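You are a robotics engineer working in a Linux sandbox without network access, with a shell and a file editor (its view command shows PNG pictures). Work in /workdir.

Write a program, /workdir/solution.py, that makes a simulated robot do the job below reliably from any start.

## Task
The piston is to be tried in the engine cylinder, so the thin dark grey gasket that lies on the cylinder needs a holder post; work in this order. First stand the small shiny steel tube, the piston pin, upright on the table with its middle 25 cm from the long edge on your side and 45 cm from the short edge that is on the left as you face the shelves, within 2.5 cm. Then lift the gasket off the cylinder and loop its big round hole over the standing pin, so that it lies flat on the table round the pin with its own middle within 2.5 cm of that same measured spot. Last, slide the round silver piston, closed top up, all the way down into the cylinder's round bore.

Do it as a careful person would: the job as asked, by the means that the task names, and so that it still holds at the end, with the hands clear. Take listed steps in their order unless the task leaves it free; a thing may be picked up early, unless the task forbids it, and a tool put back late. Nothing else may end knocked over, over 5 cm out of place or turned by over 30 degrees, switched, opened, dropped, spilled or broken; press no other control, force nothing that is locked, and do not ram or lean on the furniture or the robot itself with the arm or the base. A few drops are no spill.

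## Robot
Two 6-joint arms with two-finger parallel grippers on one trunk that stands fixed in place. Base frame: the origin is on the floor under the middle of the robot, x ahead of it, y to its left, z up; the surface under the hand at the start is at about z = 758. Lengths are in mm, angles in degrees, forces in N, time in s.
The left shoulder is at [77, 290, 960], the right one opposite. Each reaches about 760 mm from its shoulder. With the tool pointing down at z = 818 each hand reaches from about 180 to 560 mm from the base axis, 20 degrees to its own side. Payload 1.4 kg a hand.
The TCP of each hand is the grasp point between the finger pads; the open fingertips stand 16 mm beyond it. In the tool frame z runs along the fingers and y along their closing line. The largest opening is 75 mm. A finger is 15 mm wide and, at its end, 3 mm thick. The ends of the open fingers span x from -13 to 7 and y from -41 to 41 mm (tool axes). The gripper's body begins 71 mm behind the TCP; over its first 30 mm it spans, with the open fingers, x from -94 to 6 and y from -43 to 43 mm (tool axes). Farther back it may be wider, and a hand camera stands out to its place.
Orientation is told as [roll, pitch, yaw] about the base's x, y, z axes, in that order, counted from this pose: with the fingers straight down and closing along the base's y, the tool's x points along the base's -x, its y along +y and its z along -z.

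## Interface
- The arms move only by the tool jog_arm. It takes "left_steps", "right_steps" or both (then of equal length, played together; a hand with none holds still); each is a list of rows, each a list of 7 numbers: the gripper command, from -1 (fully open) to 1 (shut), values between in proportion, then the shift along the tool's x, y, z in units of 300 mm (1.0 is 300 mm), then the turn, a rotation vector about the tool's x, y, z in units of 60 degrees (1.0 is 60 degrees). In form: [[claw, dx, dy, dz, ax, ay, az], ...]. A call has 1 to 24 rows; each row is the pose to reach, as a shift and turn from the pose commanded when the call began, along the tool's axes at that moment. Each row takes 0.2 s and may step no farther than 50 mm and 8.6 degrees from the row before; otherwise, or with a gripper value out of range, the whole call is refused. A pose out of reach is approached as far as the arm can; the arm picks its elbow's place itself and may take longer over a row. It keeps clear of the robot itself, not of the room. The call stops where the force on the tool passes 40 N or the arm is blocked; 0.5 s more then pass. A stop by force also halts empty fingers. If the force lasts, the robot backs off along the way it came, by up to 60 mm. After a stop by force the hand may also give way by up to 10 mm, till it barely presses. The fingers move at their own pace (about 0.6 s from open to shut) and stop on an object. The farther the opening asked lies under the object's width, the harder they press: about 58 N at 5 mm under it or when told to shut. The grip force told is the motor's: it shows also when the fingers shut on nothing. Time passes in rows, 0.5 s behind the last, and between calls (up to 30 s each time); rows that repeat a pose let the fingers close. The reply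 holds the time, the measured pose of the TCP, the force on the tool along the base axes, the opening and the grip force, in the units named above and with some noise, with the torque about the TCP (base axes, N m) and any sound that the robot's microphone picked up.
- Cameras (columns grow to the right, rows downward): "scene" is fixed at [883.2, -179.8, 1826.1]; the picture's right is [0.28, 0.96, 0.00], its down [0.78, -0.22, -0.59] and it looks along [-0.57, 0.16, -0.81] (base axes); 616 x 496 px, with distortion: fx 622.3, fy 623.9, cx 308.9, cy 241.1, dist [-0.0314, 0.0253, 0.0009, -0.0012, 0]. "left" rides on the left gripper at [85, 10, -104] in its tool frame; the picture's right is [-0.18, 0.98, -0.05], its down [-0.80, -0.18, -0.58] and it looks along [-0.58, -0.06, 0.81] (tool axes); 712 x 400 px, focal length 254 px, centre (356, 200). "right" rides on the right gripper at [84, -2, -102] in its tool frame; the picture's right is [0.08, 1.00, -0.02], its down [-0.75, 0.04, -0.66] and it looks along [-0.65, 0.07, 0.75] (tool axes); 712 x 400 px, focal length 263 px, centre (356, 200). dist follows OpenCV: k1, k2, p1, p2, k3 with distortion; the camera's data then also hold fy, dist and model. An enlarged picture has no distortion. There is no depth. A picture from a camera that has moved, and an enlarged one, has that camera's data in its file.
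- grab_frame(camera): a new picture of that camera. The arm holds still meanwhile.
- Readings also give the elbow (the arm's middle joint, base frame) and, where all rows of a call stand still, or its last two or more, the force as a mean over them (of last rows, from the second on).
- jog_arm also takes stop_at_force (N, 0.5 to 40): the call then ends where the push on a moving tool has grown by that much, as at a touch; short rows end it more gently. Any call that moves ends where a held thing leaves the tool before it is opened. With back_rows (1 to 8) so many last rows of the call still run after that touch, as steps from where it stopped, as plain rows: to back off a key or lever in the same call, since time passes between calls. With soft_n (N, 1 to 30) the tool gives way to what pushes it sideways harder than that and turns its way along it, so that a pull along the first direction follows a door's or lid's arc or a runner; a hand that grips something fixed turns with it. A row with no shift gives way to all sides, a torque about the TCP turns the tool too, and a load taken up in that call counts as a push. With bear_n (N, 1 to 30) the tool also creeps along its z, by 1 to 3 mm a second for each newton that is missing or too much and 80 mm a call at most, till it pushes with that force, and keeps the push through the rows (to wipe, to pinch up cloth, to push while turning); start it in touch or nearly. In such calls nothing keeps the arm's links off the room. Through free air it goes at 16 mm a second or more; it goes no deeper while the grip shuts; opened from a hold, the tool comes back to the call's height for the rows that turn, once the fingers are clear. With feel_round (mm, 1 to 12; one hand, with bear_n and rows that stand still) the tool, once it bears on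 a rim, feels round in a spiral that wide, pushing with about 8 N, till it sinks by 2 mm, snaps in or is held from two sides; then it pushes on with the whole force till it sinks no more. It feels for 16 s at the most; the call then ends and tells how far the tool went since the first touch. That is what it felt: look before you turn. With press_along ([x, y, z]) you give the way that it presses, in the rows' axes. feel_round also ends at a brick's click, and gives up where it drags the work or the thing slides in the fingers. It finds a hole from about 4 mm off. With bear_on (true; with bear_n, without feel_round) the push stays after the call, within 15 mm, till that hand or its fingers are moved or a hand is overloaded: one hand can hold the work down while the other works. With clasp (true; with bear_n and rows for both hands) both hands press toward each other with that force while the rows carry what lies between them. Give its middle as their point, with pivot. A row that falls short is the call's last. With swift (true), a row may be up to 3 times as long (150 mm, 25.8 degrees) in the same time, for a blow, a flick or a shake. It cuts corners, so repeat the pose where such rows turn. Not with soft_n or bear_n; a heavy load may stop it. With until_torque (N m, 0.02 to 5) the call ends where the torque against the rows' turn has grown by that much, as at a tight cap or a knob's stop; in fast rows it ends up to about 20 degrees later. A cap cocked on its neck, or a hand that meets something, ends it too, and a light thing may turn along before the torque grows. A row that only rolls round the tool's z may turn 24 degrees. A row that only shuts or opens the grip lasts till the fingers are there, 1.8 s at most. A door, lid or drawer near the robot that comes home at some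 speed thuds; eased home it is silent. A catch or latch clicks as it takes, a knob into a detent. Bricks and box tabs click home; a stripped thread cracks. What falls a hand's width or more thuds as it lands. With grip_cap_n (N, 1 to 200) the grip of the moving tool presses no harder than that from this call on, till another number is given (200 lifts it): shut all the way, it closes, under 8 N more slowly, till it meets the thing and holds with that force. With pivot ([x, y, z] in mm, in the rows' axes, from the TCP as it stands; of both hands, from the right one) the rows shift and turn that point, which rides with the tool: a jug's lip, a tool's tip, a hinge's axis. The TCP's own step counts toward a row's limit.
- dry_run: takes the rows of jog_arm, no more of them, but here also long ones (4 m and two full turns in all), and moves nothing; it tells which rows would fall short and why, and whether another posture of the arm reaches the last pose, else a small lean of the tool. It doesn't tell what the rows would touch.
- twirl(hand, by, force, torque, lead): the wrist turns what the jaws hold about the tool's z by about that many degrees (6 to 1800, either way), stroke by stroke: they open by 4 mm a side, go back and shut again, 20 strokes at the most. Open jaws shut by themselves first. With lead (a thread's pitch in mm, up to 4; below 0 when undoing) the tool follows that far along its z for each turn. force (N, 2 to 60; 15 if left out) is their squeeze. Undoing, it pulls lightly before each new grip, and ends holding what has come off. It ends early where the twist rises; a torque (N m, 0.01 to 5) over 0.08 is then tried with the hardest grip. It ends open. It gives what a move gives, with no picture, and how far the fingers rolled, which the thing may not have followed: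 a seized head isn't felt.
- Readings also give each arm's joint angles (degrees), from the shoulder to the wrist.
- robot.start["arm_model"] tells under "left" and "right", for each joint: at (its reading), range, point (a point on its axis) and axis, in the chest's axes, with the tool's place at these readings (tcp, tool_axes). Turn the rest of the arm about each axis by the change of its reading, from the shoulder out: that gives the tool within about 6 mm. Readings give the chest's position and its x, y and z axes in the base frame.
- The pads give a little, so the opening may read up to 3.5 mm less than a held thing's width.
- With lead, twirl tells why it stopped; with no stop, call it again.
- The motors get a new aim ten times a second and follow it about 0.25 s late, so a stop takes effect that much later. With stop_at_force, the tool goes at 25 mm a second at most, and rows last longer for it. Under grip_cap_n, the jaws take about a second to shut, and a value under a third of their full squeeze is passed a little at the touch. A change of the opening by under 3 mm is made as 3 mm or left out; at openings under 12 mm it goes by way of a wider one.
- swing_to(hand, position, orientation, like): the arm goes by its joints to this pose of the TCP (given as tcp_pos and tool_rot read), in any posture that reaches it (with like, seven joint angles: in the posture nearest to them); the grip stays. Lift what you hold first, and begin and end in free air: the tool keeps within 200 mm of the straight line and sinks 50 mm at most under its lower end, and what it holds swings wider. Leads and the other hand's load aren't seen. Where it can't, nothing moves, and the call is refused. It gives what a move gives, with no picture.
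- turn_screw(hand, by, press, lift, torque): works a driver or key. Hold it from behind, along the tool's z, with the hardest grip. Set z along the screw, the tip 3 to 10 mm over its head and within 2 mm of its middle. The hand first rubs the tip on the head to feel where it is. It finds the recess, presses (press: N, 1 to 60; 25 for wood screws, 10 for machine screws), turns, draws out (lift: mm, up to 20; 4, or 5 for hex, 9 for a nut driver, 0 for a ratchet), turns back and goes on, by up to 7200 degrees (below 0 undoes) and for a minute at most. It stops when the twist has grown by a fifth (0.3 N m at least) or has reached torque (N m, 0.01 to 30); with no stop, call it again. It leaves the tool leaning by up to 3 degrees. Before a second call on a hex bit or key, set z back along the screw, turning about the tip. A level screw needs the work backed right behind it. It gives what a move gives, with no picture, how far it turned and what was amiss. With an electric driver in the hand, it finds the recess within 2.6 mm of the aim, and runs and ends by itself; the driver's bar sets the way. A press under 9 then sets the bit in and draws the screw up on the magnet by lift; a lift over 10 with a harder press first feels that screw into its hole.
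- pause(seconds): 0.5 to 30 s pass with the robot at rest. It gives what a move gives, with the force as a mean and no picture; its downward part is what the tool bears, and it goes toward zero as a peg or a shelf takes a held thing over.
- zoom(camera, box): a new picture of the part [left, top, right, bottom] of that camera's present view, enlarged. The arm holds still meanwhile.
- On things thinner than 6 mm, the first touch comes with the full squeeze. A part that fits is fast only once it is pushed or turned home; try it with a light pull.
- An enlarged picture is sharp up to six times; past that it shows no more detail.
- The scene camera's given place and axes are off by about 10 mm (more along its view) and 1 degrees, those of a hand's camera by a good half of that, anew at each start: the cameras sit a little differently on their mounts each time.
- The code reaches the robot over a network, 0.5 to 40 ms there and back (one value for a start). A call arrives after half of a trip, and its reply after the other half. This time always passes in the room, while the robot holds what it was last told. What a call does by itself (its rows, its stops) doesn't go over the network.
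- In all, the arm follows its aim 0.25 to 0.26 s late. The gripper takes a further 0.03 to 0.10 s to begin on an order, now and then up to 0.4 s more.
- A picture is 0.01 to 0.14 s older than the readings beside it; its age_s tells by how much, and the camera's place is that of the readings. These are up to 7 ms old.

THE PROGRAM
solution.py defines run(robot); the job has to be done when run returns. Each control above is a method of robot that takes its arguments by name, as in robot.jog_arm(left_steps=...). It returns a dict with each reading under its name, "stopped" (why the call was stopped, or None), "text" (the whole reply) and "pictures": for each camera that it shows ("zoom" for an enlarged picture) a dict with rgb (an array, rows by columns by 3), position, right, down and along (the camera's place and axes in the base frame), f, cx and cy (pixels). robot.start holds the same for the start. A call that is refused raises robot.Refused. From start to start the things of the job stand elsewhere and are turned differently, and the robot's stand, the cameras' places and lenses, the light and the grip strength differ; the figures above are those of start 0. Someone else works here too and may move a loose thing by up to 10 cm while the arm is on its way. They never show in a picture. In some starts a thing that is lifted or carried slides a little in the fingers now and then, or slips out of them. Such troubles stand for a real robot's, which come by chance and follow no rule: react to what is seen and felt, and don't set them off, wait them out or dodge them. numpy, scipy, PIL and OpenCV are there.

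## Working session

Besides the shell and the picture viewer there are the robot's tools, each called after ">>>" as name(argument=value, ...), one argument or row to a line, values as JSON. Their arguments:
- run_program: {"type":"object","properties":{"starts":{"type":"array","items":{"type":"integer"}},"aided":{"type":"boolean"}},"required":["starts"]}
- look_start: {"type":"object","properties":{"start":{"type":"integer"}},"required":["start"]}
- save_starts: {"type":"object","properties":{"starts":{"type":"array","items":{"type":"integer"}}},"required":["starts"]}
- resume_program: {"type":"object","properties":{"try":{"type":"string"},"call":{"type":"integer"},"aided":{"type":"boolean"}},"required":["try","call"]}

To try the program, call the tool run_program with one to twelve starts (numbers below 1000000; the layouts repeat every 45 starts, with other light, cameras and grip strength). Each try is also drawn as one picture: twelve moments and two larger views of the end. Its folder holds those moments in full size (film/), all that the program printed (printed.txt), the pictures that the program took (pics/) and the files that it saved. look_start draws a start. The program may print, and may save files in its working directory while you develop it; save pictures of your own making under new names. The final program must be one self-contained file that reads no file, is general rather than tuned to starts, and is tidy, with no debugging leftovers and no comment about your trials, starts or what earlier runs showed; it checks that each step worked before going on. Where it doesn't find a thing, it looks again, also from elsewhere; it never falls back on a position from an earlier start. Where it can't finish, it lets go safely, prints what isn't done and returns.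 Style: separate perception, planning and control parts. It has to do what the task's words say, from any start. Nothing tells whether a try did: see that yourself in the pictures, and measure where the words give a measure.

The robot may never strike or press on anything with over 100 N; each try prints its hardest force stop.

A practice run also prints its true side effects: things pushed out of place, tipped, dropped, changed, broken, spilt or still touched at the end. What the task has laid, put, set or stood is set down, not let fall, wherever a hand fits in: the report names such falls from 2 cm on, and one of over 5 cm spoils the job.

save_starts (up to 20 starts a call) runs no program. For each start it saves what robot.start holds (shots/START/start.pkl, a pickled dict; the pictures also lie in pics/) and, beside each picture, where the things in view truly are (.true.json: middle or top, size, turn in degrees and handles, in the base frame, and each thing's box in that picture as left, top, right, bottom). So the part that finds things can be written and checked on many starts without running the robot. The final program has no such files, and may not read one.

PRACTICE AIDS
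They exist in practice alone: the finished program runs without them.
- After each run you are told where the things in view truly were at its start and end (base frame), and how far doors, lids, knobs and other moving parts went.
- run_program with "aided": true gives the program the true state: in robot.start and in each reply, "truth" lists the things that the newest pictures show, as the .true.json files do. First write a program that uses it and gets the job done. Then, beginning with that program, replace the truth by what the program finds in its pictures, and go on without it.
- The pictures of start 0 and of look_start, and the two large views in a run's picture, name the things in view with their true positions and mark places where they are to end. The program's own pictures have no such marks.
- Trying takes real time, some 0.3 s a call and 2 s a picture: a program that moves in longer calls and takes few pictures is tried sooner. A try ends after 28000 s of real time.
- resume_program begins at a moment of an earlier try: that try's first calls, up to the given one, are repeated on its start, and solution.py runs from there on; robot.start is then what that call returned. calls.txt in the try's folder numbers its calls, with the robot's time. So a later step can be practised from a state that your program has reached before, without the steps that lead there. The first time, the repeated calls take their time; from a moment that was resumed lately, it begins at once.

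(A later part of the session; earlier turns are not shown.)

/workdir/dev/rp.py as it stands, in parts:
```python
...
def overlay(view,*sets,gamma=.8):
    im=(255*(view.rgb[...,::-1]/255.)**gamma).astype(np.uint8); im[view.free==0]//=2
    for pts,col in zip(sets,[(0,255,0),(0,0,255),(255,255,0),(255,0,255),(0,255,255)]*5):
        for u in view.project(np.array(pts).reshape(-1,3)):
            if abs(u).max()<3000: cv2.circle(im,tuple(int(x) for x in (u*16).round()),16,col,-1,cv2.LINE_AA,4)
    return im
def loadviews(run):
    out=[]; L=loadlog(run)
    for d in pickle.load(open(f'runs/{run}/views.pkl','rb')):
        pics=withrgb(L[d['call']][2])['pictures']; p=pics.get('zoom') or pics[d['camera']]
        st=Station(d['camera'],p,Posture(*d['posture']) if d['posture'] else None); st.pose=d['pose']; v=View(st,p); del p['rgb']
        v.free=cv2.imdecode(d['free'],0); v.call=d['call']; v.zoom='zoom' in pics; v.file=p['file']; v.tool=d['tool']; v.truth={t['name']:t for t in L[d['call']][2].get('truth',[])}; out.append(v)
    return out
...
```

```bash
cd /workdir && cat src/50_control.py && cat src/55_bench.py
```

```text
# ======================================================================================
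# Control
# ======================================================================================

class Arm:
    """Moves one hand to true poses.

    Each joint is a spring with friction between its aim and its angle. So an aim leads its joint
    by the friction's lag in the direction of travel, and by what a load or a push takes.
    """

    FRICTION_LAG = np.array([0.14, 0.6, 0.42, 0.24, 0.3, 0.28])
    STIFFNESS = np.radians([80e3, 80e3, 80e3, 10e3, 10e3, 10e3])

    def __init__(self, robot, hand):
        self.robot, self.hand = robot, hand
        self.linkage = Linkage(robot.start, hand)
        self.true = TrueArm(self.linkage, robot.start["pictures"][hand])
        self.joints = self.aim = self.linkage.home
        self.play, self.strain = np.zeros((2, 6))
        self.opening = self.asked_opening = MAX_OPENING
        self.load = None
        self.barred = []

    @property
    def pose(self):
        return self.true.tool(self.joints, self.play)

    @property
    def position(self):
        return self.pose[:3, 3]

    @property
    def posture(self):
        return Posture(self.joints, self.play, self.opening)

    @property
    def holds(self):
        """Whether the load is still between the fingers."""
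        return self.load is not None and self.opening > 5

    @property
    def held(self):
        """The load, which is kept in the tool frame, as it is in the world."""
        return self.load.moved(self.pose)

    @property
    def work_point(self):
        """The point in the tool frame that is steered and that pushes."""
        return self.load.foot if self.load else PAD_END

    def placing(self, target, above):
        """The tool pose that has the load this far above the target."""
        return shifted(target.frame @ inverse(self.load.frame), above * EZ)

    def play_rows(self, aims, **options):
        """Command a run of joint aims, a row or more to each, and take in the readings."""
        aims = [aim for ends in zip([self.aim] + aims, aims) for aim in self.split(*ends)]
        for first in range(0, len(aims), 24):
            batch = aims[first:first + 24]
            origin = inverse(self.linkage.forward(self.aim))
            claw = 1 - 2 * self.asked_opening / MAX_OPENING
            steps = [origin @ self.linkage.forward(aim) for aim in batch]
            rows = [np.r_[claw, step[:3, 3] / 300, turn_vector(step[:3, :3]) / 60].tolist()
                    for step in steps]
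            try:
                reply = self.robot.jog_arm(**{self.hand + "_steps": rows}, **options)
            except self.robot.Refused as refusal:
                raise Setback(f"a move was refused ({refusal})") from refusal
            self.take_readings(reply, batch)
            if reply["stopped"]:
                self.regain_aim()
                raise Setback(f"the {self.hand} arm stopped ({reply['stopped']})")
            if "out of reach" in reply["text"]:
                self.barred.append(self.joints)
                self.regain_aim()
                raise Setback(f"the {self.hand} arm fell short of its aim")

    def regain_aim(self):
        """A call that ends early leaves the aim unknown: set it anew to where the arm is."""
        tool = self.linkage.forward(self.joints)
        angles = Rotation.from_matrix(tool[:3, :3] @ TOOL_DOWN).as_euler("xyz", degrees=True)
        self.aim, self.strain = self.joints, np.zeros(6)
        with contextlib.suppress(self.robot.Refused):
            reply = self.robot.swing_to(hand=self.hand, position=tool[:3, 3].tolist(),
                                        orientation=angles.tolist(),
                                        like=np.insert(self.joints, 2, 0).tolist())
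            self.take_readings(reply, [self.aim])

    def split(self, start, end):
        """The aims that lead from one to the next in steps that a row can take."""
        change = difference(self.linkage.forward(end), self.linkage.forward(start))
        if length(change[:3]) < 46 and length(change[3:]) < 8:
            return [end]
        return self.split(start, (start + end) / 2) + self.split((start + end) / 2, end)

    def take_readings(self, reply, aims):
        rotation = Rotation.from_euler("xyz", reply[self.hand + "_tool_rot"], degrees=True)
        read = pose(reply[self.hand + "_tcp_pos"], rotation.as_matrix() @ TOOL_DOWN)
        told = np.array(reply[self.hand + "_joint angles"])[Linkage.JOINTS]
        joints = self.linkage.solve(read, told, slack=20.0)
        joints = told if joints is None else joints
        lag, passing = self.FRICTION_LAG, self.joints
        load_lead = self.lead_for(joints)
        for aim in np.array(aims[:-1]).reshape(-1, 6) - load_lead:
            following = np.clip(passing, aim - lag, aim + lag)
            self.play = np.clip(self.play + passing - following, -TrueArm.PLAY, TrueArm.PLAY)
            passing = following
        self.play = np.clip(self.play + passing - joints, -TrueArm.PLAY, TrueArm.PLAY)
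        self.joints, self.aim = joints, aims[-1]
        self.opening = reply[self.hand + "_width"]
        dbg('  ', self.hand[0], reply['time'], carry(self.pose, self.work_point), 'lead', self.aim - joints, 'F', np.array(reply[self.hand + "_ft_force"]), 'w', self.opening, reply[self.hand + '_gripper_force'], reply['stopped'] or '')  #DBG

    def lead_for(self, joints, push=0.0):
        """How far the aims must lead the joints to bear the load and to push with a force (N)."""
        tool, points, axes = self.linkage.chain(joints)
        force = push + (self.load.weight if self.load else 0.0) * EZ
        return np.cross(axes, carry(tool, self.work_point) - points) @ force / self.STIFFNESS

    def line(self, start, seed, goal, stride, stray):
        """Joint angles along a straight line, one set to a row; None if it leaves the reach."""
        change, path = difference(goal, start), [seed]
        count = int(np.ceil(max(length(change[:3]) / stride, length(change[3:]) * 4 / stride, 1)))
        for i in range(count):
            waypoint = nudged(start, change * (i + 1) / count)
            path.append(self.true.solve(waypoint, path[-1], self.play, slack=2.0, stray=stray))
            if path[-1] is None:
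                return None
        return path[1:]

    def follow(self, path, push=0.0, keep_lead=False):
        """Go through the joint angles. With keep_lead, the lead that is unaccounted for stays."""
        extra = keep_lead * (self.aim - self.joints - self.strain - self.lead_for(self.joints))
        aims = []
        pushes = np.broadcast_to(push, (len(path), 3))
        for before, joints, push in zip([self.joints] + path, path, pushes):
            share = np.clip(np.abs(joints - before) / 0.15, 0, 1) ** 2
            sliding = 0.85 * self.FRICTION_LAG * np.sign(joints - before)
            self.strain = self.strain + share * (sliding - self.strain)
            aims.append(joints + self.strain + self.lead_for(joints, push) + extra)
        self.play_rows(aims + aims[-1:] * 2)

    def move(self, goal, stride=10.0, push=0.0, keep_lead=False, stray=1.0):
        """Go straight to the goal. At the end of the reach, the tool may tip by `stray`."""
        path = self.line(self.pose, self.joints, goal, stride, stray)
        if path is None:
            raise Setback(f"the {self.hand} arm cannot reach along its way")
        self.follow(path, push, keep_lead)

    def trace(self, course):
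        """Go through pairs of tool pose and push."""
        path = [self.joints]
        for goal, _ in course:
            path.append(self.true.solve(goal, path[-1], self.play, slack=2.0, stray=3.0))
            if path[-1] is None:
                raise Setback(f"the {self.hand} arm cannot reach along its way")
        self.follow(path[1:], [push for _, push in course])

    def rise(self, height, stride=8.0):
        self.move(shifted(self.pose, height * EZ), stride, stray=20.0)

    def press(self, push=0.0):
        """Stay in place and ease the push up, or down, to this force."""
        self.strain = np.zeros(6)
        pressing = self.joints + self.lead_for(self.joints, push)
        self.play_rows(list(np.linspace(self.aim, pressing, 5)))

    def miss(self, goal):
        return carry(goal, self.work_point) - carry(self.pose, self.work_point)

    def settle(self, goal, within=0.6):
        """Go to the goal. The wrist, which sticks the least, takes out the last level error."""
        self.move(goal, 6.0)
        for _ in range(3):
            if length(self.miss(goal)) > 3:
                self.move(goal, 4.0, keep_lead=True)
        for _ in range(6):
            miss = self.miss(goal)[:2]
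            dbg('     miss', self.miss(goal), difference(goal, self.pose)[3:])  #DBG
            if length(miss) < within:
                break
            tool, points, axes = self.linkage.chain(self.joints)
            slopes = joint_slopes(carry(tool, self.work_point), points, axes)[:2, 3:5]
            step = np.r_[0, 0, 0, damped_step(slopes, miss, 0.3), 0]
            resting = self.joints + self.lead_for(self.joints)
            way = np.sign(step) * (np.abs(step) > 0.08)
            self.strain = way * np.maximum(way * (self.aim - resting), 0.6 * self.FRICTION_LAG)
            self.play_rows([resting + self.strain + 0.8 * step] * 2)

    def lower(self, goal, step=3.0):
        """Go down to the goal by steps. True if the hand is held up before it gets there."""
        shortfall = 0.0
        for _ in range(40):
            left = -self.miss(goal)[2]
            if left < 1 or shortfall > 3.5:
                break
            next_left = max(left - step, 0)
            self.move(shifted(goal, next_left * EZ), 3.0, keep_lead=True)
            behind = -self.miss(goal)[2] - next_left
            shortfall = shortfall + behind if behind > 0.6 * (left - next_left) else 0.0
        return shortfall > 3.5

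    def set_opening(self, opening, squeeze=200.0):
        self.asked_opening = float(np.clip(opening, 0, MAX_OPENING))
        self.play_rows([self.aim] * 3, grip_cap_n=squeeze)


class Cameras:
    """Takes pictures with the hands' cameras and gives them their true poses."""

    def __init__(self, robot, arms):
        self.robot = robot
        self.survey = Survey({arm.hand: arm.true for arm in arms})

    def view(self, arm, picture):
        station = Station(arm.hand, picture, arm.posture)
        self.survey.place(station)
        view = View(station, picture)
        for hull in gripper_hulls(arm.opening):
            view.hide(carry(station.pose @ arm.true.tool_in_camera, hull), 3)
        return view

    def find_fingers(self, arm):
        picture = self.robot.start["pictures"][arm.hand]
        view = View(Station(arm.hand, picture), picture)
        arm.true.tool_in_camera = find_fingers(view, arm.true.stated_mount)

    def look(self, arm):
        return self.view(arm, self.robot.grab_frame(camera=arm.hand)["pictures"][arm.hand])

    def close_up(self, arm, points, margin=15.0):
        """An enlarged picture of the points, as far as they are in view."""
        wide = self.robot.start["pictures"][arm.hand]
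        size = np.array(wide["rgb"].shape[1::-1])
        local = carry(inverse(arm.true.camera(arm.posture)), points)
        depth = np.maximum(local[:, 2:], 20) / wide["f"]
        low = ((local[:, :2] - margin) / depth).min(0) + (wide["cx"], wide["cy"])
        high = ((local[:, :2] + margin) / depth).max(0) + (wide["cx"], wide["cy"])
        half = size / 2 * np.clip(((high - low) / size).max(), 1 / 5, 1)
        middle = np.clip((low + high) / 2, half, size - half)
        box = np.r_[middle - half, middle + half].round().astype(int).tolist()
        return self.view(arm, self.robot.zoom(camera=arm.hand, box=box)["pictures"]["zoom"])


# ======================================================================================
# The bench: what is where
# ======================================================================================

PARKING = {"left": pose((230, 480, 1020), attitude(45, 10)),
           "right": pose((230, -480, 1020), attitude(-45, 10))}
WORK_AREA = (120, -400), (820, 480)
PLAUSIBLE, LIKELY, CONVINCING = 0.4, 0.6, 0.7


def around(place, radius):
    return place[:2] - radius, place[:2] + radius


class Bench:
    """Knows where things are, moves the hands among them, and looks again when in doubt."""

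    def __init__(self, robot):
        self.arms = [Arm(robot, hand) for hand in HANDS]
        self.cameras = Cameras(robot, self.arms)
        self.things, self.corner = {}, None
        self.measured, self.handled, self.missing = set(), set(), set()
        self.tours = 0

    @property
    def surveyed(self):
        return self.corner is not None and len(self.things) == 4

    @property
    def spot(self):
        return carry(self.corner, (SPOT_FROM_SHORT_EDGE, SPOT_FROM_LONG_EDGE, 0))

    @property
    def rests(self):
        """The heights of the table and of the cylinder's deck."""
        return TABLE_Z, TABLE_Z + self.things[CYLINDER].height

    def all_but(self, *shapes):
        return [thing for shape, thing in self.things.items() if shape not in shapes]

    def park(self, arm):
        if length(arm.position - PARKING[arm.hand][:3, 3]) > 60:
            arm.follow(route(arm, PARKING[arm.hand], self.all_but()))

    def go(self, arm, goal):
        for other in self.arms:
            if other is not arm:
                self.park(other)
        arm.follow(route(arm, goal, self.all_but(arm.load and arm.load.shape)))

    def tour(self):
        """Wide views of the table from many places, which differ from tour to tour."""
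        views, aside = [], 25 * bool(self.tours) * level(140.0 * self.tours)
        self.tours += 1
        for arm in self.arms:
            for goal in tour_poses(arm, aside):
                with contextlib.suppress(Setback):
                    self.go(arm, goal)
                    views.append(self.cameras.look(arm))
                    self.cameras.survey.add(views[-1])
        self.cameras.survey.polish()
        return views

    def survey(self):
        """Calibrate the hands, and find the table's corner and the things."""
        for arm in self.arms:
            self.cameras.find_fingers(arm)
        views = self.tour()
        if self.corner is None:
            self.corner = find_table_corner(views)
        for shape in (PIN, PISTON, GASKET):
            for thing in self.candidates(shape, views, WORK_AREA)[:1]:
                self.note(thing)
        if not self.surveyed:
            raise Setback("the table's edges and the parts do not all show")

    def note(self, thing):
        """Keep a thing's place. Till the gasket is handled, it also tells the cylinder's."""
        self.things[thing.shape] = thing
        if (thing.shape is GASKET and GASKET not in self.handled and not thing.on_table
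                and PISTON in self.things):
            deck = shifted(thing.frame, -thing.height * EZ)
            self.things[CYLINDER] = Thing(CYLINDER, deck, self.things[PISTON].scale)
        return thing

    def seen(self, shape):
        """The thing, provided that the last search for it has found it."""
        if shape in self.missing:
            raise Setback(f"the {shape.name} is not to be found")
        return self.things[shape]

    def at_rest(self, thing):
        """The thing level on the table or on the deck, if it is nearly so."""
        for z in self.rests:
            if thing.tilt < 8 and abs(thing.foot[2] - z) < 8:
                return thing.levelled.moved(pose((z + thing.height - thing.top[2]) * EZ))
        return thing

    def candidates(self, shape, views, region):
        """What looks like this shape in the views, the likeliest first."""
        if shape in self.measured:
            known = self.things[shape]
            found = [replace(thing, stretch=known.stretch) for z in self.rests
                     for thing in search(shape, views, region, [(z + known.height, [known.scale])])]
            found += search_fallen(known, views, region) if shape in self.handled else []
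        else:
            levels = usual_levels(shape, CYLINDER.height * (shape is GASKET))
            found = search(shape, views, region, levels)
        return strongest_apart([thing for thing in found if thing.support > PLAUSIBLE], 4)

    def look_closely(self, thing):
        """Wide views and close-ups of a thing from two sides."""
        place, wide, close = thing.skin.mean(0) + thing.height / 2 * thing.axis, [], []
        for swing in (35, -35):
            arm, goal = viewpoint(self.arms, place, self.all_but(), swing)
            self.go(arm, goal)
            wide.append(self.cameras.look(arm))
            self.cameras.survey.add(wide[-1])
            close.append(self.cameras.close_up(arm, thing.skin))
            close[-1].station = wide[-1].station
        return wide, close

    def measure(self, thing, views):
        """The thing fitted to close-ups; level unless it clearly fits better tilted."""
        thing, new_pin = self.at_rest(thing), thing.shape is PIN and PIN not in self.measured
        guesses = [thing] + [scan(thing, view, 12) for view in views]
        found = best_supported(rated(fit(guess, views, shift=(5, 5, 2), size=0.04 * new_pin), views)
                               for guess in guesses)
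        tilted = rated(fit(found, views, 5.0, shift=(5, 5, 5), tilt=6), views)
        dbg('MEASURE', thing.shape.name, found.top, found.top - thing.top, found.yaw, found.scale, found.support, faintest_circle(found, views), 'tilted', tilted.tilt, tilted.support)  #DBG
        if new_pin:
            return replace(found, stretch=(found.top[2] - TABLE_Z) / found.height)
        return tilted if tilted.support > found.support + 0.15 * thing.level else found

    def inspect(self, thing):
        """The thing as close looks show it, or None if they do not; and their wide views."""
        wide, close = self.look_closely(thing)
        if thing.shape is PISTON and in_bore(thing, self.things[CYLINDER]):
            cylinder = self.measure(self.things[CYLINDER], close)
            found = piston_in_bore(thing, cylinder, close)
            dbg('BORE', found.foot - cylinder.foot, found.tilt, found.support)  #DBG
            if found.support > LIKELY:
                self.note(cylinder)
                return found, wide
        found = self.measure(thing, close)
        if found.support < CONVINCING or found.level and faintest_circle(found, close) < 0.3:
            return None, wide
        return with_tongues(found, close) if found.shape is PISTON and found.level else found, wide

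    def find(self, shape):
        """Look where the thing was last seen, then round about, then over the whole table."""
        def first_confirmed(views, region):
            inspected = (self.inspect(guess)[0] for guess in self.candidates(shape, views, region))
            return next(filter(None, inspected), None)

        self.missing.add(shape)
        found, views = self.inspect(self.things[shape])
        found = (found or first_confirmed(views, around(self.things[shape].top, 190))
                 or first_confirmed(self.tour(), WORK_AREA))
        if found:
            self.missing.remove(shape)
            self.measured.add(shape)
            self.note(found)
        return found

    def free_places(self, thing):
        """Bare places on the table, off the spot and easy to reach, the nearest first."""
        def suits(place):
            spans = [length((place - arm.linkage.points[0])[:2]) for arm in self.arms]
            return (carry(inverse(self.corner), place)[:2].min() > 70
                    and length(place - self.spot) > 170
                    and all(other.distance(place) > 85 for other in self.all_but(thing.shape))
                    and any(240 < span < 420 for span in spans))

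        places = filter(suits, self.cameras.survey.bare_places(60))
        return sorted(places, key=lambda place: length(place - thing.top))[:24:4]

    def glance(self, arm, thing):
        """The thing as one close look from where the hand is shows it."""
        view = self.cameras.close_up(arm, thing.skin)
        if arm.load:
            view.hide(arm.held.skin, 6)
        found = refit(thing, view, (3, 3, 1.5), spin=4)
        dbg('GLANCE', thing.shape.name, found.top, found.top - thing.top, found.yaw, found.support)  #DBG
        if found.support < LIKELY:
            raise Setback(f"the {thing.shape.name} is not where it was")
        return self.note(found)

    def check_hold(self, arm):
        """Feel that the load is there, and look how it sits unless the fingers hide it."""
        if not arm.holds:
            raise Setback(f"the {arm.load.shape.name} has left the fingers")
        if arm.load.shape is PIN:
            return None
        view = self.cameras.close_up(arm, arm.held.skin)
        held = refit(arm.held, view, (3, 3, 3), spin=10)
        tilted = refit(held, view, (6, 6, 6), tilt=6, spin=10)
        if held.shape is PISTON and held.support < CONVINCING:
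            tilted = clearest([tilted, *slipped_places(arm.held, arm.pose, view)], [view])
        elif max(held.support, tilted.support) < CONVINCING:
            tilted = refit(arm.held, view, (9, 9, 9), tilt=22, spin=22, starts=150)
        dbg('HOLD', held.shape.name, held.top - arm.held.top, held.yaw - arm.held.yaw, held.support, 'tilted', tilted.top - arm.held.top, (tilted.axis - held.axis)[:2] * 57.3, tilted.support)  #DBG
        if tilted.support > held.support + (-0.05 if held.shape is PISTON else 0.08):
            held = tilted
        made_out = held.support > 0.5
        arm.load = held.moved(inverse(arm.pose)) if made_out else replace(arm.load, support=0)
        return view
```

```bash
cd /workdir && cat src/60_job.py; cat dev/resume.py; cat dev/rp.py; cat dev/plan.py; cat /tmp/t3.py
```

```text
# ======================================================================================
# The job
# ======================================================================================

class Handler:
    """Picks things up, puts them down and slides them, checking each move by sight and touch."""

    def __init__(self, bench):
        self.bench = bench
        self.taken = None

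    def approach(self, grip, thing, within):
        """Bring the fingers to just above the thing, looking again on the way."""
        bench, arm, outward = self.bench, grip.arm, way_out(grip.on(thing))
        under_tool = carry(thing.frame, [grip.tool[:3, 3] * [1, 1, 0]])
        near = thing.skin if thing.shape.barrel else under_tool
        depth = (near @ outward).max() - (fingertips(grip.on(thing)) @ outward).min()
        arm.set_opening(grip.opening)
        bench.go(arm, grip.on(thing, depth + 20))
        thing = bench.glance(arm, thing)
        arm.settle(grip.on(thing, depth + 5), within)
        bench.handled.add(thing.shape)
        return thing

    def pick_up(self, thing, grip):
        """Take the thing and lift it a little."""
        arm, name = grip.arm, thing.shape.name
        thing = self.approach(grip, thing, np.clip((grip.opening - grip.width) / 20, 0.7, 1.5))
        if thing.shape is GASKET and thing.on_table:
            arm.move(grip.on(thing, -3), 3.0)
            arm.press(-7 * EZ)
        else:
            arm.move(grip.on(thing), 6.0)
            if arm.miss(grip.on(thing))[2] < -1.5:
                arm.lower(grip.on(thing))
            if arm.miss(grip.on(thing))[2] < -4.5:
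                raise Setback(f"the fingers do not get round the {name}")
        arm.set_opening(0, grip.squeeze)
        if abs(arm.opening - grip.width + 1) > 4.5:
            raise Setback(f"the fingers have not closed on the {name}")
        aside = carry(inverse(arm.pose) @ grip.on(thing), PAD_END)[1]
        arm.load = thing.moved(pose(-aside * EY) @ inverse(arm.pose))
        self.taken = thing, grip
        arm.rise(20, 4.0)
        self.check_grip(grip)

    def check_grip(self, grip):
        """Look how the load sits. A piston that has slid far would swivel or fall."""
        view, pad = self.bench.check_hold(grip.arm), carry(grip.tool, PAD_END)
        slid = length(carry(grip.slip, pad) - pad) > 9 or angle_between(grip.slip[:3, 2], EZ) > 12
        if grip.arm.load.shape is PISTON and (slid or not grip.arm.load.support):
            raise Setback("the piston has slid in the fingers")
        return view

    def put_down(self, arm, target):
        """Carry the load over the target and lower it till it rests there."""
        clear = 18 + PIN.height * 1.1 * (target.shape is GASKET)
        self.bench.go(arm, arm.placing(target, clear))
        self.bench.check_hold(arm)
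        lowest = min(fingertips(arm.placing(target, 0))[:, 2].min() - TABLE_Z, 0)
        arm.settle(arm.placing(target, 7 - lowest), 2.0)
        arm.lower(arm.placing(target, -10), 2.5)
        self.let_go(arm, max(clear, 50))
        self.bench.note(target)

    def transfer(self, name, options):
        thing, grip, target = best_transfer(name, options)
        self.pick_up(thing, grip)
        self.put_down(grip.arm, target)

    def stand(self, thing, places):
        """Stand the pin or the piston at one of the places, or else lay it where that is easier."""
        bench, others = self.bench, self.bench.all_but(thing.shape)
        grips = pin_grips if thing.shape is PIN else piston_grips
        ends = [thing, thing.flipped] if thing.shape is PIN and not thing.level else [thing]

        def options(targets):
            return (option for end in ends
                    for option in transfers(end, grips(bench.arms, end), targets, others))

        righting = easiest(options(upright_at(places, others)))
        if righting[0] or thing.level:
            self.transfer(thing.shape.name, [righting])
        else:
            self.transfer(thing.shape.name, options(lying_at(bench.free_places(thing), others)))

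    def set_aside(self, thing):
        places = self.bench.free_places(thing)
        if thing.shape is GASKET:
            self.transfer_gasket(upright_at(places, self.bench.all_but(GASKET), -GASKET_MIDDLE[0]))
        else:
            self.stand(thing, places)

    def let_go(self, arm, rise):
        """Ease the strain, open the fingers a little and draw them away upward."""
        wider = 26 if arm.load and arm.load.shape is PIN else 12
        if arm.load:
            self.bench.note(arm.held)
        arm.load = None
        arm.press(0.0)
        arm.set_opening(arm.opening + wider)
        arm.rise(rise)

    def put_back(self, arm):
        """Put the load down as it was taken, or else as it hangs, or else right where it is."""
        thing, grip = self.taken
        for target in (thing, arm.load.moved(grip.on(thing)).lowered_to(thing.bottom)):
            with contextlib.suppress(Setback):
                if arm.holds:
                    self.put_down(arm, target)
        if arm.holds:
            arm.lower(arm.placing(arm.held.lowered_to(TABLE_Z), -5))

    def free_hands(self):
        """Put back what is still held, and bring the fingers clear."""
        for arm in self.bench.arms:
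            with contextlib.suppress(Setback):
                if arm.holds:
                    self.put_back(arm)
            if arm.load and not arm.holds:
                self.bench.note(arm.held.lowered_to(TABLE_Z))
                arm.load = None
            with contextlib.suppress(Setback):
                if arm.load or arm.position[2] < TABLE_Z + 160:
                    self.let_go(arm, 50)

    def transfer_gasket(self, targets):
        """Slide the gasket to where the fingers can take it, and carry it to a target."""
        bench = self.bench
        gasket, cylinder, walls = bench.things[GASKET], bench.things[CYLINDER], GASKET_WALLS

        def options(walls, way=np.zeros(3)):
            slid = bench.things[GASKET].moved(pose(way))
            return transfers(slid, gasket_grips(bench.arms, slid, walls), targets,
                             bench.all_but(GASKET), 70)

        def merit(walls, way):
            room, choice = easiest(options(walls, way))
            if not room:
                return 0.0
            return 300 + 50 * room - angle_between(choice[1].tool[:3, 2], -EZ) - length(way)

        def free(way):
            return all(stands_free(gasket.moved(pose(part)), bench.all_but(GASKET))
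                       for part in np.linspace(way / 4, way, 4))

        if gasket.level and not gasket.on_table:
            wall = max((180, 135, -135),
                       key=lambda wall: merit([wall], overhang(gasket, cylinder, wall)))
            walls = [wall]
            for slides in itertools.count():
                way = overhang(bench.things[GASKET], bench.things[CYLINDER], wall)
                dbg('SLIDE', wall, way)  #DBG
                if way @ level(bench.things[GASKET].yaw + wall) < 6:
                    break
                if slides == 3:
                    raise Setback("the gasket does not slide")
                self.slide_gasket(way, cylinder.at(GASKET_MIDDLE))
        elif gasket.on_table and not easiest(options(walls))[0]:
            ways = [span * level(yaw) for span in (40, 80, 130) for yaw in range(0, 360, 30)]
            way = max(filter(free, ways), default=-40 * EX,
                      key=lambda way: merit(walls, way) or -way[0])
            self.slide_gasket(way, gasket.top + 3 * way)
        gasket, grip, target = best_transfer("gasket", options(walls))
        self.pick_up_squarely(gasket, grip)
        self.put_down(grip.arm, target)

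    def pick_up_squarely(self, gasket, grip):
        """The gasket twists, and then works loose, in pads that are off its wall's middle."""
        arm, along_wall = grip.arm, np.cross(EZ, grip.tool[:3, 1])
        self.pick_up(gasket, grip)
        for _ in range(2):
            gasket, slip = self.bench.things[GASKET], grip.slip
            if length(turn_vector(slip[:3, :3])) < 5.5 or gasket.on_table or not gasket.level:
                return
            dbg('REGRIP', turn_vector(slip[:3, :3]), slip[:3, 3] @ along_wall)  #DBG
            arm.move(grip.on(gasket), 4.0)
            self.let_go(arm, 25)
            grip = replace(grip, tool=shifted(grip.tool, -(slip[:3, 3] @ along_wall) * along_wall))
            self.pick_up(self.bench.at_rest(self.bench.things[GASKET].levelled), grip)

    def slide_gasket(self, way, over):
        """Press the shut fingertips on the gasket and draw it along."""
        bench, gasket = self.bench, self.bench.things[GASKET]
        options = transfers(gasket, sliding_touches(bench.arms, gasket, way, over),
                            lambda *_: [gasket.moved(pose(way))], bench.all_but(GASKET), 25)
        touch = best_transfer("gasket", options)[1]
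        arm = touch.arm
        gasket = self.approach(touch, gasket, 2.0)
        arm.move(touch.on(gasket, -4), 3.0)
        start = arm.pose
        arm.press(-6 * EZ)
        push, goal = -6 * EZ, shifted(arm.pose, 1.1 * way)
        for _ in range(6):
            arm.move(goal, 3.0, push, stray=5)
            miss = arm.miss(goal) * [1, 1, 0]
            if length(miss) < 3 or arm.miss(goal)[2] > 6:
                break
            push = push + 0.13 * miss
        moved = -arm.miss(start) * [1, 1, 0]
        arm.press(-3 * EZ)
        arm.press(0.0)
        arm.move(shifted(start, moved + 25 * EZ), stray=10)
        view = bench.cameras.close_up(arm, bench.note(gasket.moved(pose(0.9 * moved))).skin)
        found = search(GASKET, [view], around(gasket.top + moved / 2, 60 + length(way) / 2),
                       [(gasket.top[2], [gasket.scale])])
        dbg('SLID', [(t.top - gasket.top, t.support) for t in found[:1]])  #DBG
        if not found or found[0].support < PLAUSIBLE:
            raise Setback("the gasket is out of sight")
        bench.note(found[0])

    def work_piston_in(self, grip, aside):
        """One try at the bore. If it fails, the piston is held just above it again."""
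        bench, arm = self.bench, grip.arm
        arm.settle(Entry(arm, bench.things[CYLINDER]).tool(11), 2.5)
        view = self.check_grip(grip)
        arm.load = with_tongues(arm.held, [view]).moved(inverse(arm.pose))
        entry = Entry(arm, bench.glance(arm, bench.things[CYLINDER]), aside)
        say = lambda t: dbg('ENTRY', t, (arm.held.foot - entry.mouth) @ turn(entry.way * EZ), entry.tilt, wrapped(entry.way))  #DBG
        arm.settle(entry.hovering(9), 1.5)
        arm.trace(entry.dipping())
        say('dip')  #DBG
        entry.take_touch()
        arm.trace(entry.rolling(entry.TILT - 2))
        say('lean')  #DBG
        for _ in range(3):
            arm.trace(entry.rolling(-1))
            bench.check_hold(arm)
            say('roll')  #DBG
            if entry.depth > 3.5 or entry.tilt < 0.5:
                break
        stalls = 0
        while entry.depth > 1.5 and entry.finger_room > 3 and stalls < 3:
            before = entry.depth
            arm.trace(entry.wobbling(1.5 + stalls / 2))
            if entry.depth < before + 1:
                stalls += 1
                bench.check_hold(arm)
            say('wobble')  #DBG
        arm.press(0.0)
        if entry.depth > PAST_TONGUES:
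            return True
        for _ in range(3):
            if entry.depth > 1.5:
                arm.trace(entry.wobbling(1.5, downward=-1))
        arm.move(entry.tool(11), 4.0, stray=10)
        return False

    def push_piston_home(self, piston):
        """Press on the middle of a piston that has stuck on its way down."""
        bench = self.bench
        below_deck = bench.things[CYLINDER].top[2] - piston.top[2]
        piston = piston.levelled
        sunk = piston.moved(pose(min(below_deck - 8, -5) * EZ))
        options = transfers(piston, touches(bench.arms, piston, [piston.top]), lambda *_: [sunk],
                            bench.all_but(PISTON, CYLINDER))
        touch = best_transfer("piston", options)[1]
        arm, above = touch.arm, touch.on(piston, max(below_deck, 0) + 20)
        arm.set_opening(0)
        bench.go(arm, above)
        arm.settle(touch.on(piston, 5), 1.5)
        for force in (4, 8, 16):
            if not arm.lower(touch.on(sunk)):
                break
            arm.press(-force * EZ)
            arm.press(0.0)
        arm.move(above, 6.0, stray=10)


class Job:
    """The three steps, each with its check."""

    ROUNDS, REPEATS = 24, 5

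    def __init__(self, robot):
        self.bench = Bench(robot)
        self.handler = Handler(self.bench)
        self.steps = {"stand the pin on the spot": (self.pin_stands, self.stand_pin),
                      "loop the gasket over the pin": (self.gasket_is_looped, self.loop_gasket),
                      "slide the piston into the bore": (self.piston_is_home, self.insert_piston)}
        self.undone = list(self.steps)
        self.gasket_laid = False

    def work(self):
        """Do the first step that is not seen to be done, till all of them are."""
        setbacks = []
        for _ in range(self.ROUNDS):
            try:
                if not self.bench.surveyed:
                    self.bench.survey()
                self.undone = list(self.steps)
                while self.undone and self.steps[self.undone[0]][0]():
                    self.undone.pop(0)
                dbg('UNDONE', self.undone[:1])  #DBG
                if not self.undone:
                    return
                self.steps[self.undone[0]][1]()
            except Setback as setback:
                print(f"Setback: {setback}.")
                dbg('SETBACK', setback)  #DBG
                self.handler.free_hands()
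                setbacks.append(str(setback))
                if setbacks.count(str(setback)) == self.REPEATS:
                    return

    def finish(self):
        self.handler.free_hands()
        for arm in sorted(self.bench.arms, key=lambda arm: -arm.position[2]):
            with contextlib.suppress(Setback):
                self.bench.park(arm)
        print("Not done: " + "; ".join(self.undone) + "." if self.undone else "The job is done.")

    def off_spot(self, place):
        return length((place - self.bench.spot)[:2])

    def pin_stands(self):
        pin = self.bench.find(PIN)
        return pin and pin.on_table and self.off_spot(pin.top) < 0.55 * SPOT_TOLERANCE

    def stand_pin(self):
        bench, self.gasket_laid = self.bench, False
        for shape in (GASKET, PISTON):
            thing = bench.find(shape) if shape in bench.handled else bench.things.get(shape)
            if thing and thing.bottom < TABLE_Z + 30 and (
                    thing.distance(bench.spot) < 55 or not stands_free(bench.things[PIN], [thing])):
                return self.handler.set_aside(thing)
        return self.handler.stand(bench.seen(PIN), [bench.spot])

    def gasket_is_looped(self):
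        gasket, pin = self.bench.find(GASKET), self.bench.seen(PIN)
        return (gasket and self.gasket_laid and gasket.on_table
                and length((gasket.top - pin.top)[:2]) < gasket.radius
                and self.off_spot(gasket.at(GASKET_MIDDLE)) < 0.7 * SPOT_TOLERANCE)

    def loop_gasket(self):
        """The pin ends between the middle of the gasket's hole and the middle of its outline."""
        pin = self.bench.seen(PIN)
        self.bench.seen(GASKET)
        self.gasket_laid = False
        place = np.r_[(pin.top + self.bench.spot)[:2] / 2, TABLE_Z]
        self.handler.transfer_gasket(upright_at([place], self.bench.all_but(GASKET),
                                                offset=-0.7 * GASKET_MIDDLE[0]))
        self.gasket_laid = True

    def piston_is_home(self):
        piston, cylinder = self.bench.find(PISTON), self.bench.things[CYLINDER]
        return piston and in_bore(piston, cylinder) and piston.foot[2] < cylinder.foot[2] + 5

    def insert_piston(self):
        bench, handler = self.bench, self.handler
        piston, cylinder = bench.seen(PISTON), bench.things[CYLINDER]
        if in_bore(piston, cylinder) and piston.foot[2] < cylinder.top[2] - PAST_TONGUES:
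            return handler.push_piston_home(piston)
        if not piston.on_table:
            return handler.set_aside(piston)
        bench.find(CYLINDER)
        mouth = bench.seen(CYLINDER).top
        target = replace(piston, frame=pose(mouth + (piston.height - 8) * EZ))
        options = transfers(piston, piston_grips(bench.arms, piston),
                            lambda grip, _: turned(grip, target, mouth), bench.all_but(PISTON), 26)
        direct = easiest(options)
        if not direct[0]:
            return handler.set_aside(piston)
        _, grip, target = best_transfer("piston", [direct])
        handler.pick_up(piston, grip)
        bench.go(grip.arm, grip.arm.placing(target, 26))
        for aside in (0, 0, 0, 90):
            if handler.work_piston_in(grip, aside):
                return handler.let_go(grip.arm, 40)
            if angle_between(grip.slip[:3, 2], EZ) > 6:
                break
        raise Setback("the piston does not enter the bore")


def run(robot):
    job = Job(robot)
    try:
        job.work()
    except Exception as error:
        print(f"Stopped by an unforeseen error: {error!r}.")
        dbg(_tb.format_exc())  #DBG
    job.finish()
"""resume.py RUN CALL 'code using job, bench, arm' : builds a solution.py that goes on from there."""
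import sys,pickle,base64,os,zlib
run,call,code=sys.argv[1],int(sys.argv[2]),sys.argv[3]
first=sys.argv[4] if len(sys.argv)>4 else run
st=pickle.load(open(f'/workdir/runs/{first}/log.pkl','rb'))[0][2]; st.pop('truth',None)
S=pickle.loads(pickle.load(open(f'/workdir/runs/{run}/states.pkl','rb'))[call])
blob=base64.b64encode(zlib.compress(pickle.dumps((st,S))))
open('/workdir/dev/_res.py','w').write(f'''

def run(robot):
    import pickle, base64, zlib
    global find_fingers
    st, S = pickle.loads(zlib.decompress(base64.b64decode({blob!r})))
    for p in st['pictures'].values(): p['rgb'] = np.zeros((400, 712, 3), np.uint8)
    robot.start = st; find_fingers = lambda *a: None
    job = Job(robot); bench = job.bench; bench.corner = S.get('corner'); SH = dict(pin=PIN, piston=PISTON, gasket=GASKET, cylinder=CYLINDER)
    bench.handled = {{SH[k] for k in S['handled']}}; bench.measured = {{SH[k] for k in S['sizes']}}; handler = job.handler
    un = lambda t: t and Thing(dict(pin=PIN, piston=PISTON, gasket=GASKET, cylinder=CYLINDER)[t[0]], *t[1:])
    bench.things = {{t.shape: t for t in map(un, S['things'])}}
    for a, d in zip(bench.arms, S['arms']):
        a.true.errors, a.true.tool_in_camera, a.load = d['errors'], d['tic'], un(d['load']); a.__dict__.update(d['d'])
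    if {bool(os.environ.get("TOUR"))}: bench.tour()
    else: bench.cameras.survey.add = bench.cameras.survey.polish = lambda *a, **k: None
    arm = min(bench.arms, key=lambda a: a.position[2])
    {code}
''')
os.system('/workdir/build.sh dev dev/_res.py')
import sys,pickle,glob,os,time,json
sys.path.insert(0,'/workdir'); os.chdir('/workdir')
from mont import mont
for f in sorted(glob.glob('/workdir/src/*.py')): exec(compile(open(f).read(),f,'exec'))
QUIET=[True]
def dbg(*a):
    if not QUIET[0]: print(*[round(float(x), 2) if isinstance(x, (float, np.floating)) else x for x in a])
np.set_printoptions(precision=2,suppress=True,linewidth=200)
def loadlog(run):
    L=pickle.load(open(f'runs/{run}/log.pkl','rb'))
    files=sorted(glob.glob(f'runs/{run}/pics/*.png'),key=lambda f:int(os.path.basename(f).split('_')[0])); rest=iter([f for f in files if '/000_' not in f])
    for i,(n,kw,d) in enumerate(L):
        for c,p in d['pictures'].items(): p['file']=f'runs/{run}/pics/000_{c}.png' if i==0 else next(rest)
    return L
def withrgb(d):
    for p in d['pictures'].values(): p['rgb']=cv2.imread(p['file'])[...,::-1].copy()
    return d
class Replay:
    class Refused(Exception): pass
    def __init__(s,run): s.L=loadlog(run); s.i=0; s.start=withrgb(s.L[0][2])
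    def __getattr__(s,name):
        def f(**kw):
            s.i+=1; n,k,d=s.L[s.i]; assert n==name,(s.i,n,name); return withrgb(d)
        return f
def rect(view,O,U,W,u0,u1,w0,w1,res,grid=10,gamma=.7):
    a,b=np.meshgrid(np.arange(u0,u1,res),np.arange(w0,w1,res))
    u=view.project(np.array(O)+a[...,None]*U+b[...,None]*W).astype(np.float32)
    im=cv2.remap(view.rgb,u[...,0],u[...,1],cv2.INTER_CUBIC)[...,::-1].copy()
    im=(255*(im/255.)**gamma).astype(np.uint8)
    if grid:
        o=im.copy()
        for g in range(int(np.ceil(u0/grid))*grid,int(u1),grid): x=int(round((g-u0)/res));cv2.line(o,(x,0),(x,9999),(0,255,0));cv2.putText(im,str(g),(x+1,im.shape[0]-4),0,.35,(0,255,255))
        for g in range(int(np.ceil(w0/grid))*grid,int(w1),grid): x=int(round((g-w0)/res));cv2.line(o,(0,x),(9999,x),(0,255,0));cv2.putText(im,str(g),(1,x-1),0,.35,(0,255,255))
        im=cv2.addWeighted(im,.8,o,.2,0)
    return im
def overlay(view,*sets,gamma=.8):
    im=(255*(view.rgb[...,::-1]/255.)**gamma).astype(np.uint8); im[view.free==0]//=2
    for pts,col in zip(sets,[(0,255,0),(0,0,255),(255,255,0),(255,0,255),(0,255,255)]*5):
        for u in view.project(np.array(pts).reshape(-1,3)):
            if abs(u).max()<3000: cv2.circle(im,tuple(int(x) for x in (u*16).round()),16,col,-1,cv2.LINE_AA,4)
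    return im
def loadviews(run):
    out=[]; L=loadlog(run)
    for d in pickle.load(open(f'runs/{run}/views.pkl','rb')):
        pics=withrgb(L[d['call']][2])['pictures']; p=pics.get('zoom') or pics[d['camera']]
        st=Station(d['camera'],p,Posture(*d['posture']) if d['posture'] else None); st.pose=d['pose']; v=View(st,p); del p['rgb']
        v.free=cv2.imdecode(d['free'],0); v.call=d['call']; v.zoom='zoom' in pics; v.file=p['file']; v.tool=d['tool']; v.truth={t['name']:t for t in L[d['call']][2].get('truth',[])}; out.append(v)
    return out
def runs(n): return [os.path.basename(r) for r in sorted(glob.glob(f'runs/{n:03d}_*'),key=lambda r:int(r.split('start')[1]))]
un = lambda t: t and Thing(dict(pin=PIN, piston=PISTON, gasket=GASKET, cylinder=CYLINDER)[t[0]], *t[1:])
def state(run,call):
    S=pickle.load(open(f'runs/{run}/states.pkl','rb')); s=pickle.loads(S[min(call,max(S))]); s['T']={t[0]:un(t) for t in s['things']}; return s
def bench_at(run,call):
    r=Replay(run); b=Bench(r); S=state(run,call); b.corner=S['corner']; b.things={t.shape:t for t in S['T'].values()}
    SH=dict(pin=PIN, piston=PISTON, gasket=GASKET, cylinder=CYLINDER)
    if 'sizes' in S: b.handled={SH[k] for k in S['handled']}; b.measured={SH[k] for k in S['sizes']}
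    for a,d in zip(b.arms,S['arms']):
        a.true.errors, a.true.tool_in_camera, a.load = d['errors'], d['tic'], un(d['load']); a.__dict__.update(d['d'])
    return b
__name__='x'
exec(open('/workdir/dev/lay.py').read())
def dbg(*a):
    if a[0]=='PLAN': print('  ',*[round(float(x), 2) if isinstance(x, (float, np.floating)) else x for x in a[1:]],end=' |')
for n in map(int,sys.argv[1:]):
    arms,T=layout(n)
    try: cyl,gas,pin,pis,spot=world(T)
    except KeyError: print(n,'no truth'); continue
    t0=time.time(); print(n,end='')
    try:
        others=[cyl,gas,pis]
        _,g,pin2=best_transfer('pin',transfers(pin,pin_grips(arms,pin),upright_at([spot],others),others))
        others=[cyl,pin2,pis]; targets=upright_at([spot],others,-11)
        def options(walls,way):
            slid=gas.moved(pose(way)); return transfers(slid,gasket_grips(arms,slid,walls),targets,others,70)
        def merit(walls,way):
            room,choice=easiest(options(walls,way)); return room and 300+50*room-angle_between(choice[1].tool[:3,2],-EZ)-length(way)
        wall=max((180,135,-135),key=lambda w:merit([w],overhang(gas,cyl,w))); way=overhang(gas,cyl,wall); print(wall,round(length(way)),end='')
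        best_transfer('slide',transfers(gas,sliding_touches(arms,gas,way,cyl.at(GASKET_MIDDLE)),lambda *_:[gas.moved(pose(way))],others,25))
        _,g,gas2=best_transfer('gasket',options([wall],way))
        target=replace(pis,frame=pose(cyl.top+(pis.height-8)*EZ))
        _,g,_=best_transfer('piston',transfers(pis,piston_grips(arms,pis),lambda grip,_:turned(grip,target,cyl.top),[cyl,gas2,pin2],26))
        print(' depth',round(-carry(g.tool,PAD_END)[2]),end='')
    except Setback as e: print(e,end='')
    print(' %.0fs'%(time.time()-t0))
exec(open('/workdir/dev/rp.py').read())
for run in ('056_start40','056_start41'):
    b=bench_at(run,50); pin=b.things[PIN]; others=b.all_but(PIN); arm=b.arms[1]; print(run)
    balls=hand_balls(45); back=balls[balls[:,2]<-20]
    for side in (-30,-20,-12,0,12,20,30):
        s=f'{side:4d}'
        for swing in (-105,-85,-60,-40,-30,-20,-10,0,20,40,60,85):
          for lean in range(-20,80):
            yaw=bearing(arm,pin.top)+swing
            tool=tool_at(PAD_END,pin.top-12*EZ,turn(side*level(yaw))@attitude(yaw,lean))
            if reach(arm,tool) is not None and reach(arm,shifted(tool,45*way_out(tool))) is not None:
                s+=f' |{swing}: L{lean} c{clearance(tool,back,others,False):.0f} t{clearance(tool,back,[]):.0f}'; break
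        print(s)
```

```bash
cd /workdir && cat > /tmp/p1.py <<'E'
exec(open('/workdir/dev/rp.py').read())
V=loadviews('056_start35')
ims=[]
for v in V:
    if v.call in (144,145,146,147,148,154,155):
        print(v.call,v.zoom,v.eye)
        e=[np.linspace((x,-440,z),(x,440,z),200) for x,z in ((145,850),(145,760),(160,850))]
        ims.append(overlay(v,*e))
cv2.imwrite('v/a.png',np.vstack([np.hstack(ims[i:i+2]) for i in range(0,len(ims)-1,2)]))
E
python3 /tmp/p1.py; cat src/20_survey.py | sed -n 1,200p
```

```text
145 False [ 143.11 -135.14  995.32]
146 True [ 143.34 -135.26  994.84]
148 False [ 320.12 -223.1  1025.31]
155 True [ 123.34 -133.24  929.19]
# ======================================================================================
# Perception: where the hands and cameras truly are
# ======================================================================================

@dataclass
class Posture:
    """An arm's joints as read, how far each has slipped in its play, and the gripper's opening."""

    joints: np.ndarray
    play: np.ndarray
    opening: float


class TrueArm:
    """Maps an arm's readings to the pose that its hand truly has.

    The errors are the base's pose, each joint's zero, each joint's sag under its gravity torque
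    and the camera's pose on the wrist. The fingers are placed by where the camera sees them.

    The base's error includes a shift that makes up for the wrist's pitch. Apart from its height,
    it acts only as far as a slight flexing of the elbow takes it up, so it fades at full stretch.
    """

    PLAY = np.array([0.14, 0.03, 0.01, 0.01, 0.055, 0.03])
    USUAL = np.r_[-1, 0, 0, 0, -0.95, 0, np.zeros(6), 0, 0.04, 0.04, 0.35, 0.7, 0, np.zeros(6)]
    SPREAD = np.r_[2, 3.5, 12, 0.3, 0.4, 1.2, 1.2, 0.8, 0.8, 3.5, 2.5, 3,
                   0.001, 0.02, 0.03, 0.12, 0.2, 0.001, 5, 5, 6, 0.6, 0.6, 0.6]
    LINK_WEIGHTS = np.array([0.0, 13.0, 7.5, 4.0, 4.0, 5.0])
    SHIFT_PER_PITCH, MOST_FLEX = 4.0, 8.3
    FADING = np.array([1, 1, 0, 1, 1, 1])
    FLEX = np.array([0, -0.5, 1, -0.5, 0, 0])

    def __init__(self, linkage, picture):
        self.linkage = linkage
        self.errors = self.USUAL.copy()
        self.stated_mount = inverse(linkage.tool) @ Station("", picture).stated
        self.tool_in_camera = inverse(self.stated_mount)

    @property
    def base_error(self):
        base, zero = self.errors.reshape(4, 6)[:2]
        return self.FADING * base + np.eye(6)[0] * self.SHIFT_PER_PITCH * zero[3]

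    def footing(self, share):
        base = self.linkage.points[0]
        return nudged(pose(base), share * self.base_error) @ pose(-base)

    def flexing(self, points, axes):
        """How much longer the base's error makes the arm, and how much flexing could make it."""
        shoulder, elbow, wrist = points[1:4]
        needed = length(carry(self.footing(1), wrist) - shoulder) - length(wrist - shoulder) or 1e-6
        slope = np.radians(unit(wrist - shoulder) @ np.cross(axes[2], wrist - elbow))
        return needed, np.sign(needed) * np.hypot(self.MOST_FLEX * slope, 2.0)

    def torques(self, tool, points, axes):
        centres = np.vstack([points[1:], carry(tool, (-44, 0, -90))])
        levers = np.array([self.LINK_WEIGHTS[i:] @ (centres[i:] - points[i]) for i in range(6)])
        return (np.cross(levers, -EZ) * axes).sum(1) / 1000

    def camera(self, posture, stated=None):
        """The camera's true pose."""
        tool, points, axes = chain = self.linkage.chain(posture.joints)
        base, zero, sag, mount = self.errors.reshape(4, 6)
        joints = posture.joints + posture.play + zero + sag * self.torques(*chain)
        needed, possible = self.flexing(points, axes)
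        footing = shifted(self.footing(np.clip(possible / needed, 0, 1)), base[2] * EZ)
        stated_mount = self.stated_mount if stated is None else inverse(tool) @ stated
        return footing @ self.linkage.forward(joints) @ nudged(stated_mount, mount)

    def slopes(self, posture):
        """How the camera's true pose changes with each of the errors."""
        tool, points, axes = chain = self.linkage.chain(posture.joints)
        eye = carry(tool, self.stated_mount[:3, 3])
        by_base, at_wrist = (np.c_[np.eye(6, 3), joint_slopes(place, points[:1], np.eye(3))]
                             for place in (eye, points[3]))
        needed, possible = self.flexing(points, axes)
        if possible / needed < 1:
            lengthening = unit(points[3] - points[1]) @ at_wrist[:3] / needed
            by_base -= np.outer(by_base @ self.base_error, lengthening)
            by_base = np.where(self.FADING, by_base * max(possible / needed, 0), np.eye(6))
        by_joint = joint_slopes(eye, points, axes)
        by_zero = by_joint + self.SHIFT_PER_PITCH * np.outer(by_base[:, 0], np.eye(6)[3])
        by_sag, by_mount = by_joint * self.torques(*chain), np.kron(np.eye(2), tool[:3, :3])
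        return np.c_[by_base, by_zero, by_sag, by_mount]

    def tool(self, joints, play=0.0):
        return self.camera(Posture(joints, play, 0.0)) @ self.tool_in_camera

    def chain(self, joints, play=0.0):
        """The tool's true pose, and the joints' axes as they lie with the elbow flexed."""
        needed, possible = self.flexing(*self.linkage.chain(joints)[1:])
        flex = max(-self.MOST_FLEX * needed / max(abs(needed), abs(possible)), 18 - joints[2])
        flexed, points, axes = self.linkage.chain(joints + flex * self.FLEX)
        tool = self.tool(joints, play)
        return tool, points + (tool - flexed)[:3, 3], axes

    def solve(self, goal, seed, play=0.0, **leeway):
        """The readings at which the tool truly has this pose, or None."""
        return self.linkage.solve(goal, seed, lambda joints: self.chain(joints, play), **leeway)


def finger_outline(opening):
    """The outer edges and the tips of the fingers' front faces, in the tool frame."""
    parts = []
    for side in (1, -1):
        tip, start, knee, root = (np.array([(6.5, 1.5, 16), (7, 2.55, 15), (7, 7.4, -11.6),
                                            (7, 22.7, -48)]) + opening / 2 * EY) * [1, side, 1]
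        parts += [polyline([start, knee, root], 1.9), ([tip, tip], [EY, EY])]
    return joined(*parts)


def find_fingers(view, stated_mount):
    """The tool's pose in the frame of its camera, from a picture of the open fingers."""
    points, tangents = finger_outline(MAX_OPENING)
    stated = view.station.pose @ inverse(stated_mount)

    def outline(change, _=None):
        tool = stated @ nudged(np.eye(4), change)
        return carry(tool, points), tangents @ tool[:3, :3].T, np.ones(len(points), bool)

    sight, axes = unit(16 * EZ - stated_mount[:3, 3]), stated[:3, :3]
    grid = itertools.product(np.arange(-14, 14.1, 2), np.arange(-14, 14.1, 0.7), range(-18, 19, 2))
    shifts = np.array(list(grid)) @ np.array([np.cross(EY, sight), EY, sight]) @ axes.T
    shift = best_shift(view, carry(stated, points[::2]), tangents[::2] @ axes.T, shifts, 0.06)
    change, shares = fit_edges([view], outline, np.r_[shift @ axes, 0, 0, 0],
                               [5, 5, 5, 0.4, 0.3, 0.4], (2, 2, 1, 0.7, 0.5))
    dbg('fingers', change, shares[:, 1])  #DBG
    if shares[0, 1] < 0.5:
        raise Setback("a hand's camera does not show its fingers")
    return inverse(stated_mount) @ nudged(np.eye(4), change)


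class Survey:
    """Calibrates arms and cameras by matching the table's wood grain between pictures."""

    CHART = Chart((60, -560), (860, 740), 1.5)
    PATCH = 18
    MOST_VIEWS = 32
    OWN_SPREAD = np.array([0.3, 0.3, 0.3, 0.06, 0.06, 0.06])

    def __init__(self, arms):
        self.arms = arms
        self.views, self.matches = [], {}

    def place(self, station):
        """Bring a station's pose up to date."""
        true = self.arms[station.camera].camera(station.posture, station.stated)
        station.pose = nudged(true, station.own_error)

    def add(self, view):
        """Tie a new wide picture, which may be centimetres off, to the earlier ones."""
        if len(self.views) == self.MOST_VIEWS:
            self.forget_matches(self.views.pop(self.MOST_VIEWS // 2))
        self.views.append(view)
        for reach in (26, 14, 7):
            self.forget_matches(view)
            self.match_with_earlier(view, reach, {})
            self.adjust((30, 15, 8, 4, 3) if reach > 20 else (6, 3, 2))

    def polish(self):
        """Match all pictures again at their present poses."""
        self.matches, grains = {}, {}
        for view in self.views[1:]:
            self.match_with_earlier(view, 8, grains)
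        self.adjust((4, 3, 2, 2))

    def forget_matches(self, view):
        self.matches = {pair: found for pair, found in self.matches.items() if view not in pair}

    def grain(self, view):
        """The band-passed grain on the chart, and where it is free of other things."""
        cover = self.CHART.cover(view, view.free & (view.rgb.max(2) < 250), 4.0)
        tone = self.CHART.draw(view, cv2.GaussianBlur(view.tone[..., 0], (0, 0), 0.6))

        def band(mask):
            fine, coarse = (cv2.GaussianBlur(tone * mask, (0, 0), s)
                            / (cv2.GaussianBlur(mask, (0, 0), s) + 1e-6) for s in (1, 4))
            return (fine - coarse) * mask

        plain = cover & (np.abs(band(np.float32(cover))) < 0.16)
        plain = cv2.erode(np.float32(plain), np.ones((7, 7)))
        return np.float16(band(plain)), np.uint8(plain)

    def bare_places(self, radius, stride=20):
        """Places round which more than one picture shows nothing but a plain surface."""
        rooms = [cv2.distanceTransform(self.grain(view)[1], cv2.DIST_L2, 3)[::stride, ::stride]
                 for view in self.views]
        bare = np.sum(self.CHART.cell * np.array(rooms) > radius, 0) > 1
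        return self.CHART.places(stride * np.argwhere(bare)[:, ::-1])

    def partners(self, view, count=6):
        """The earlier pictures that share the most table with this one."""
        columns, rows = (np.arange(0, n, 24) for n in self.CHART.size)
        places = self.CHART.places(np.dstack(np.meshgrid(columns, rows)))

        def near(other):
            return other.shows(places) & (length(places - other.eye) < 2 * other.lens[0, 0])

        own, earlier = near(view), self.views[:self.views.index(view)]
        return sorted(earlier, key=lambda other: -(own & near(other)).sum())[:count]
```

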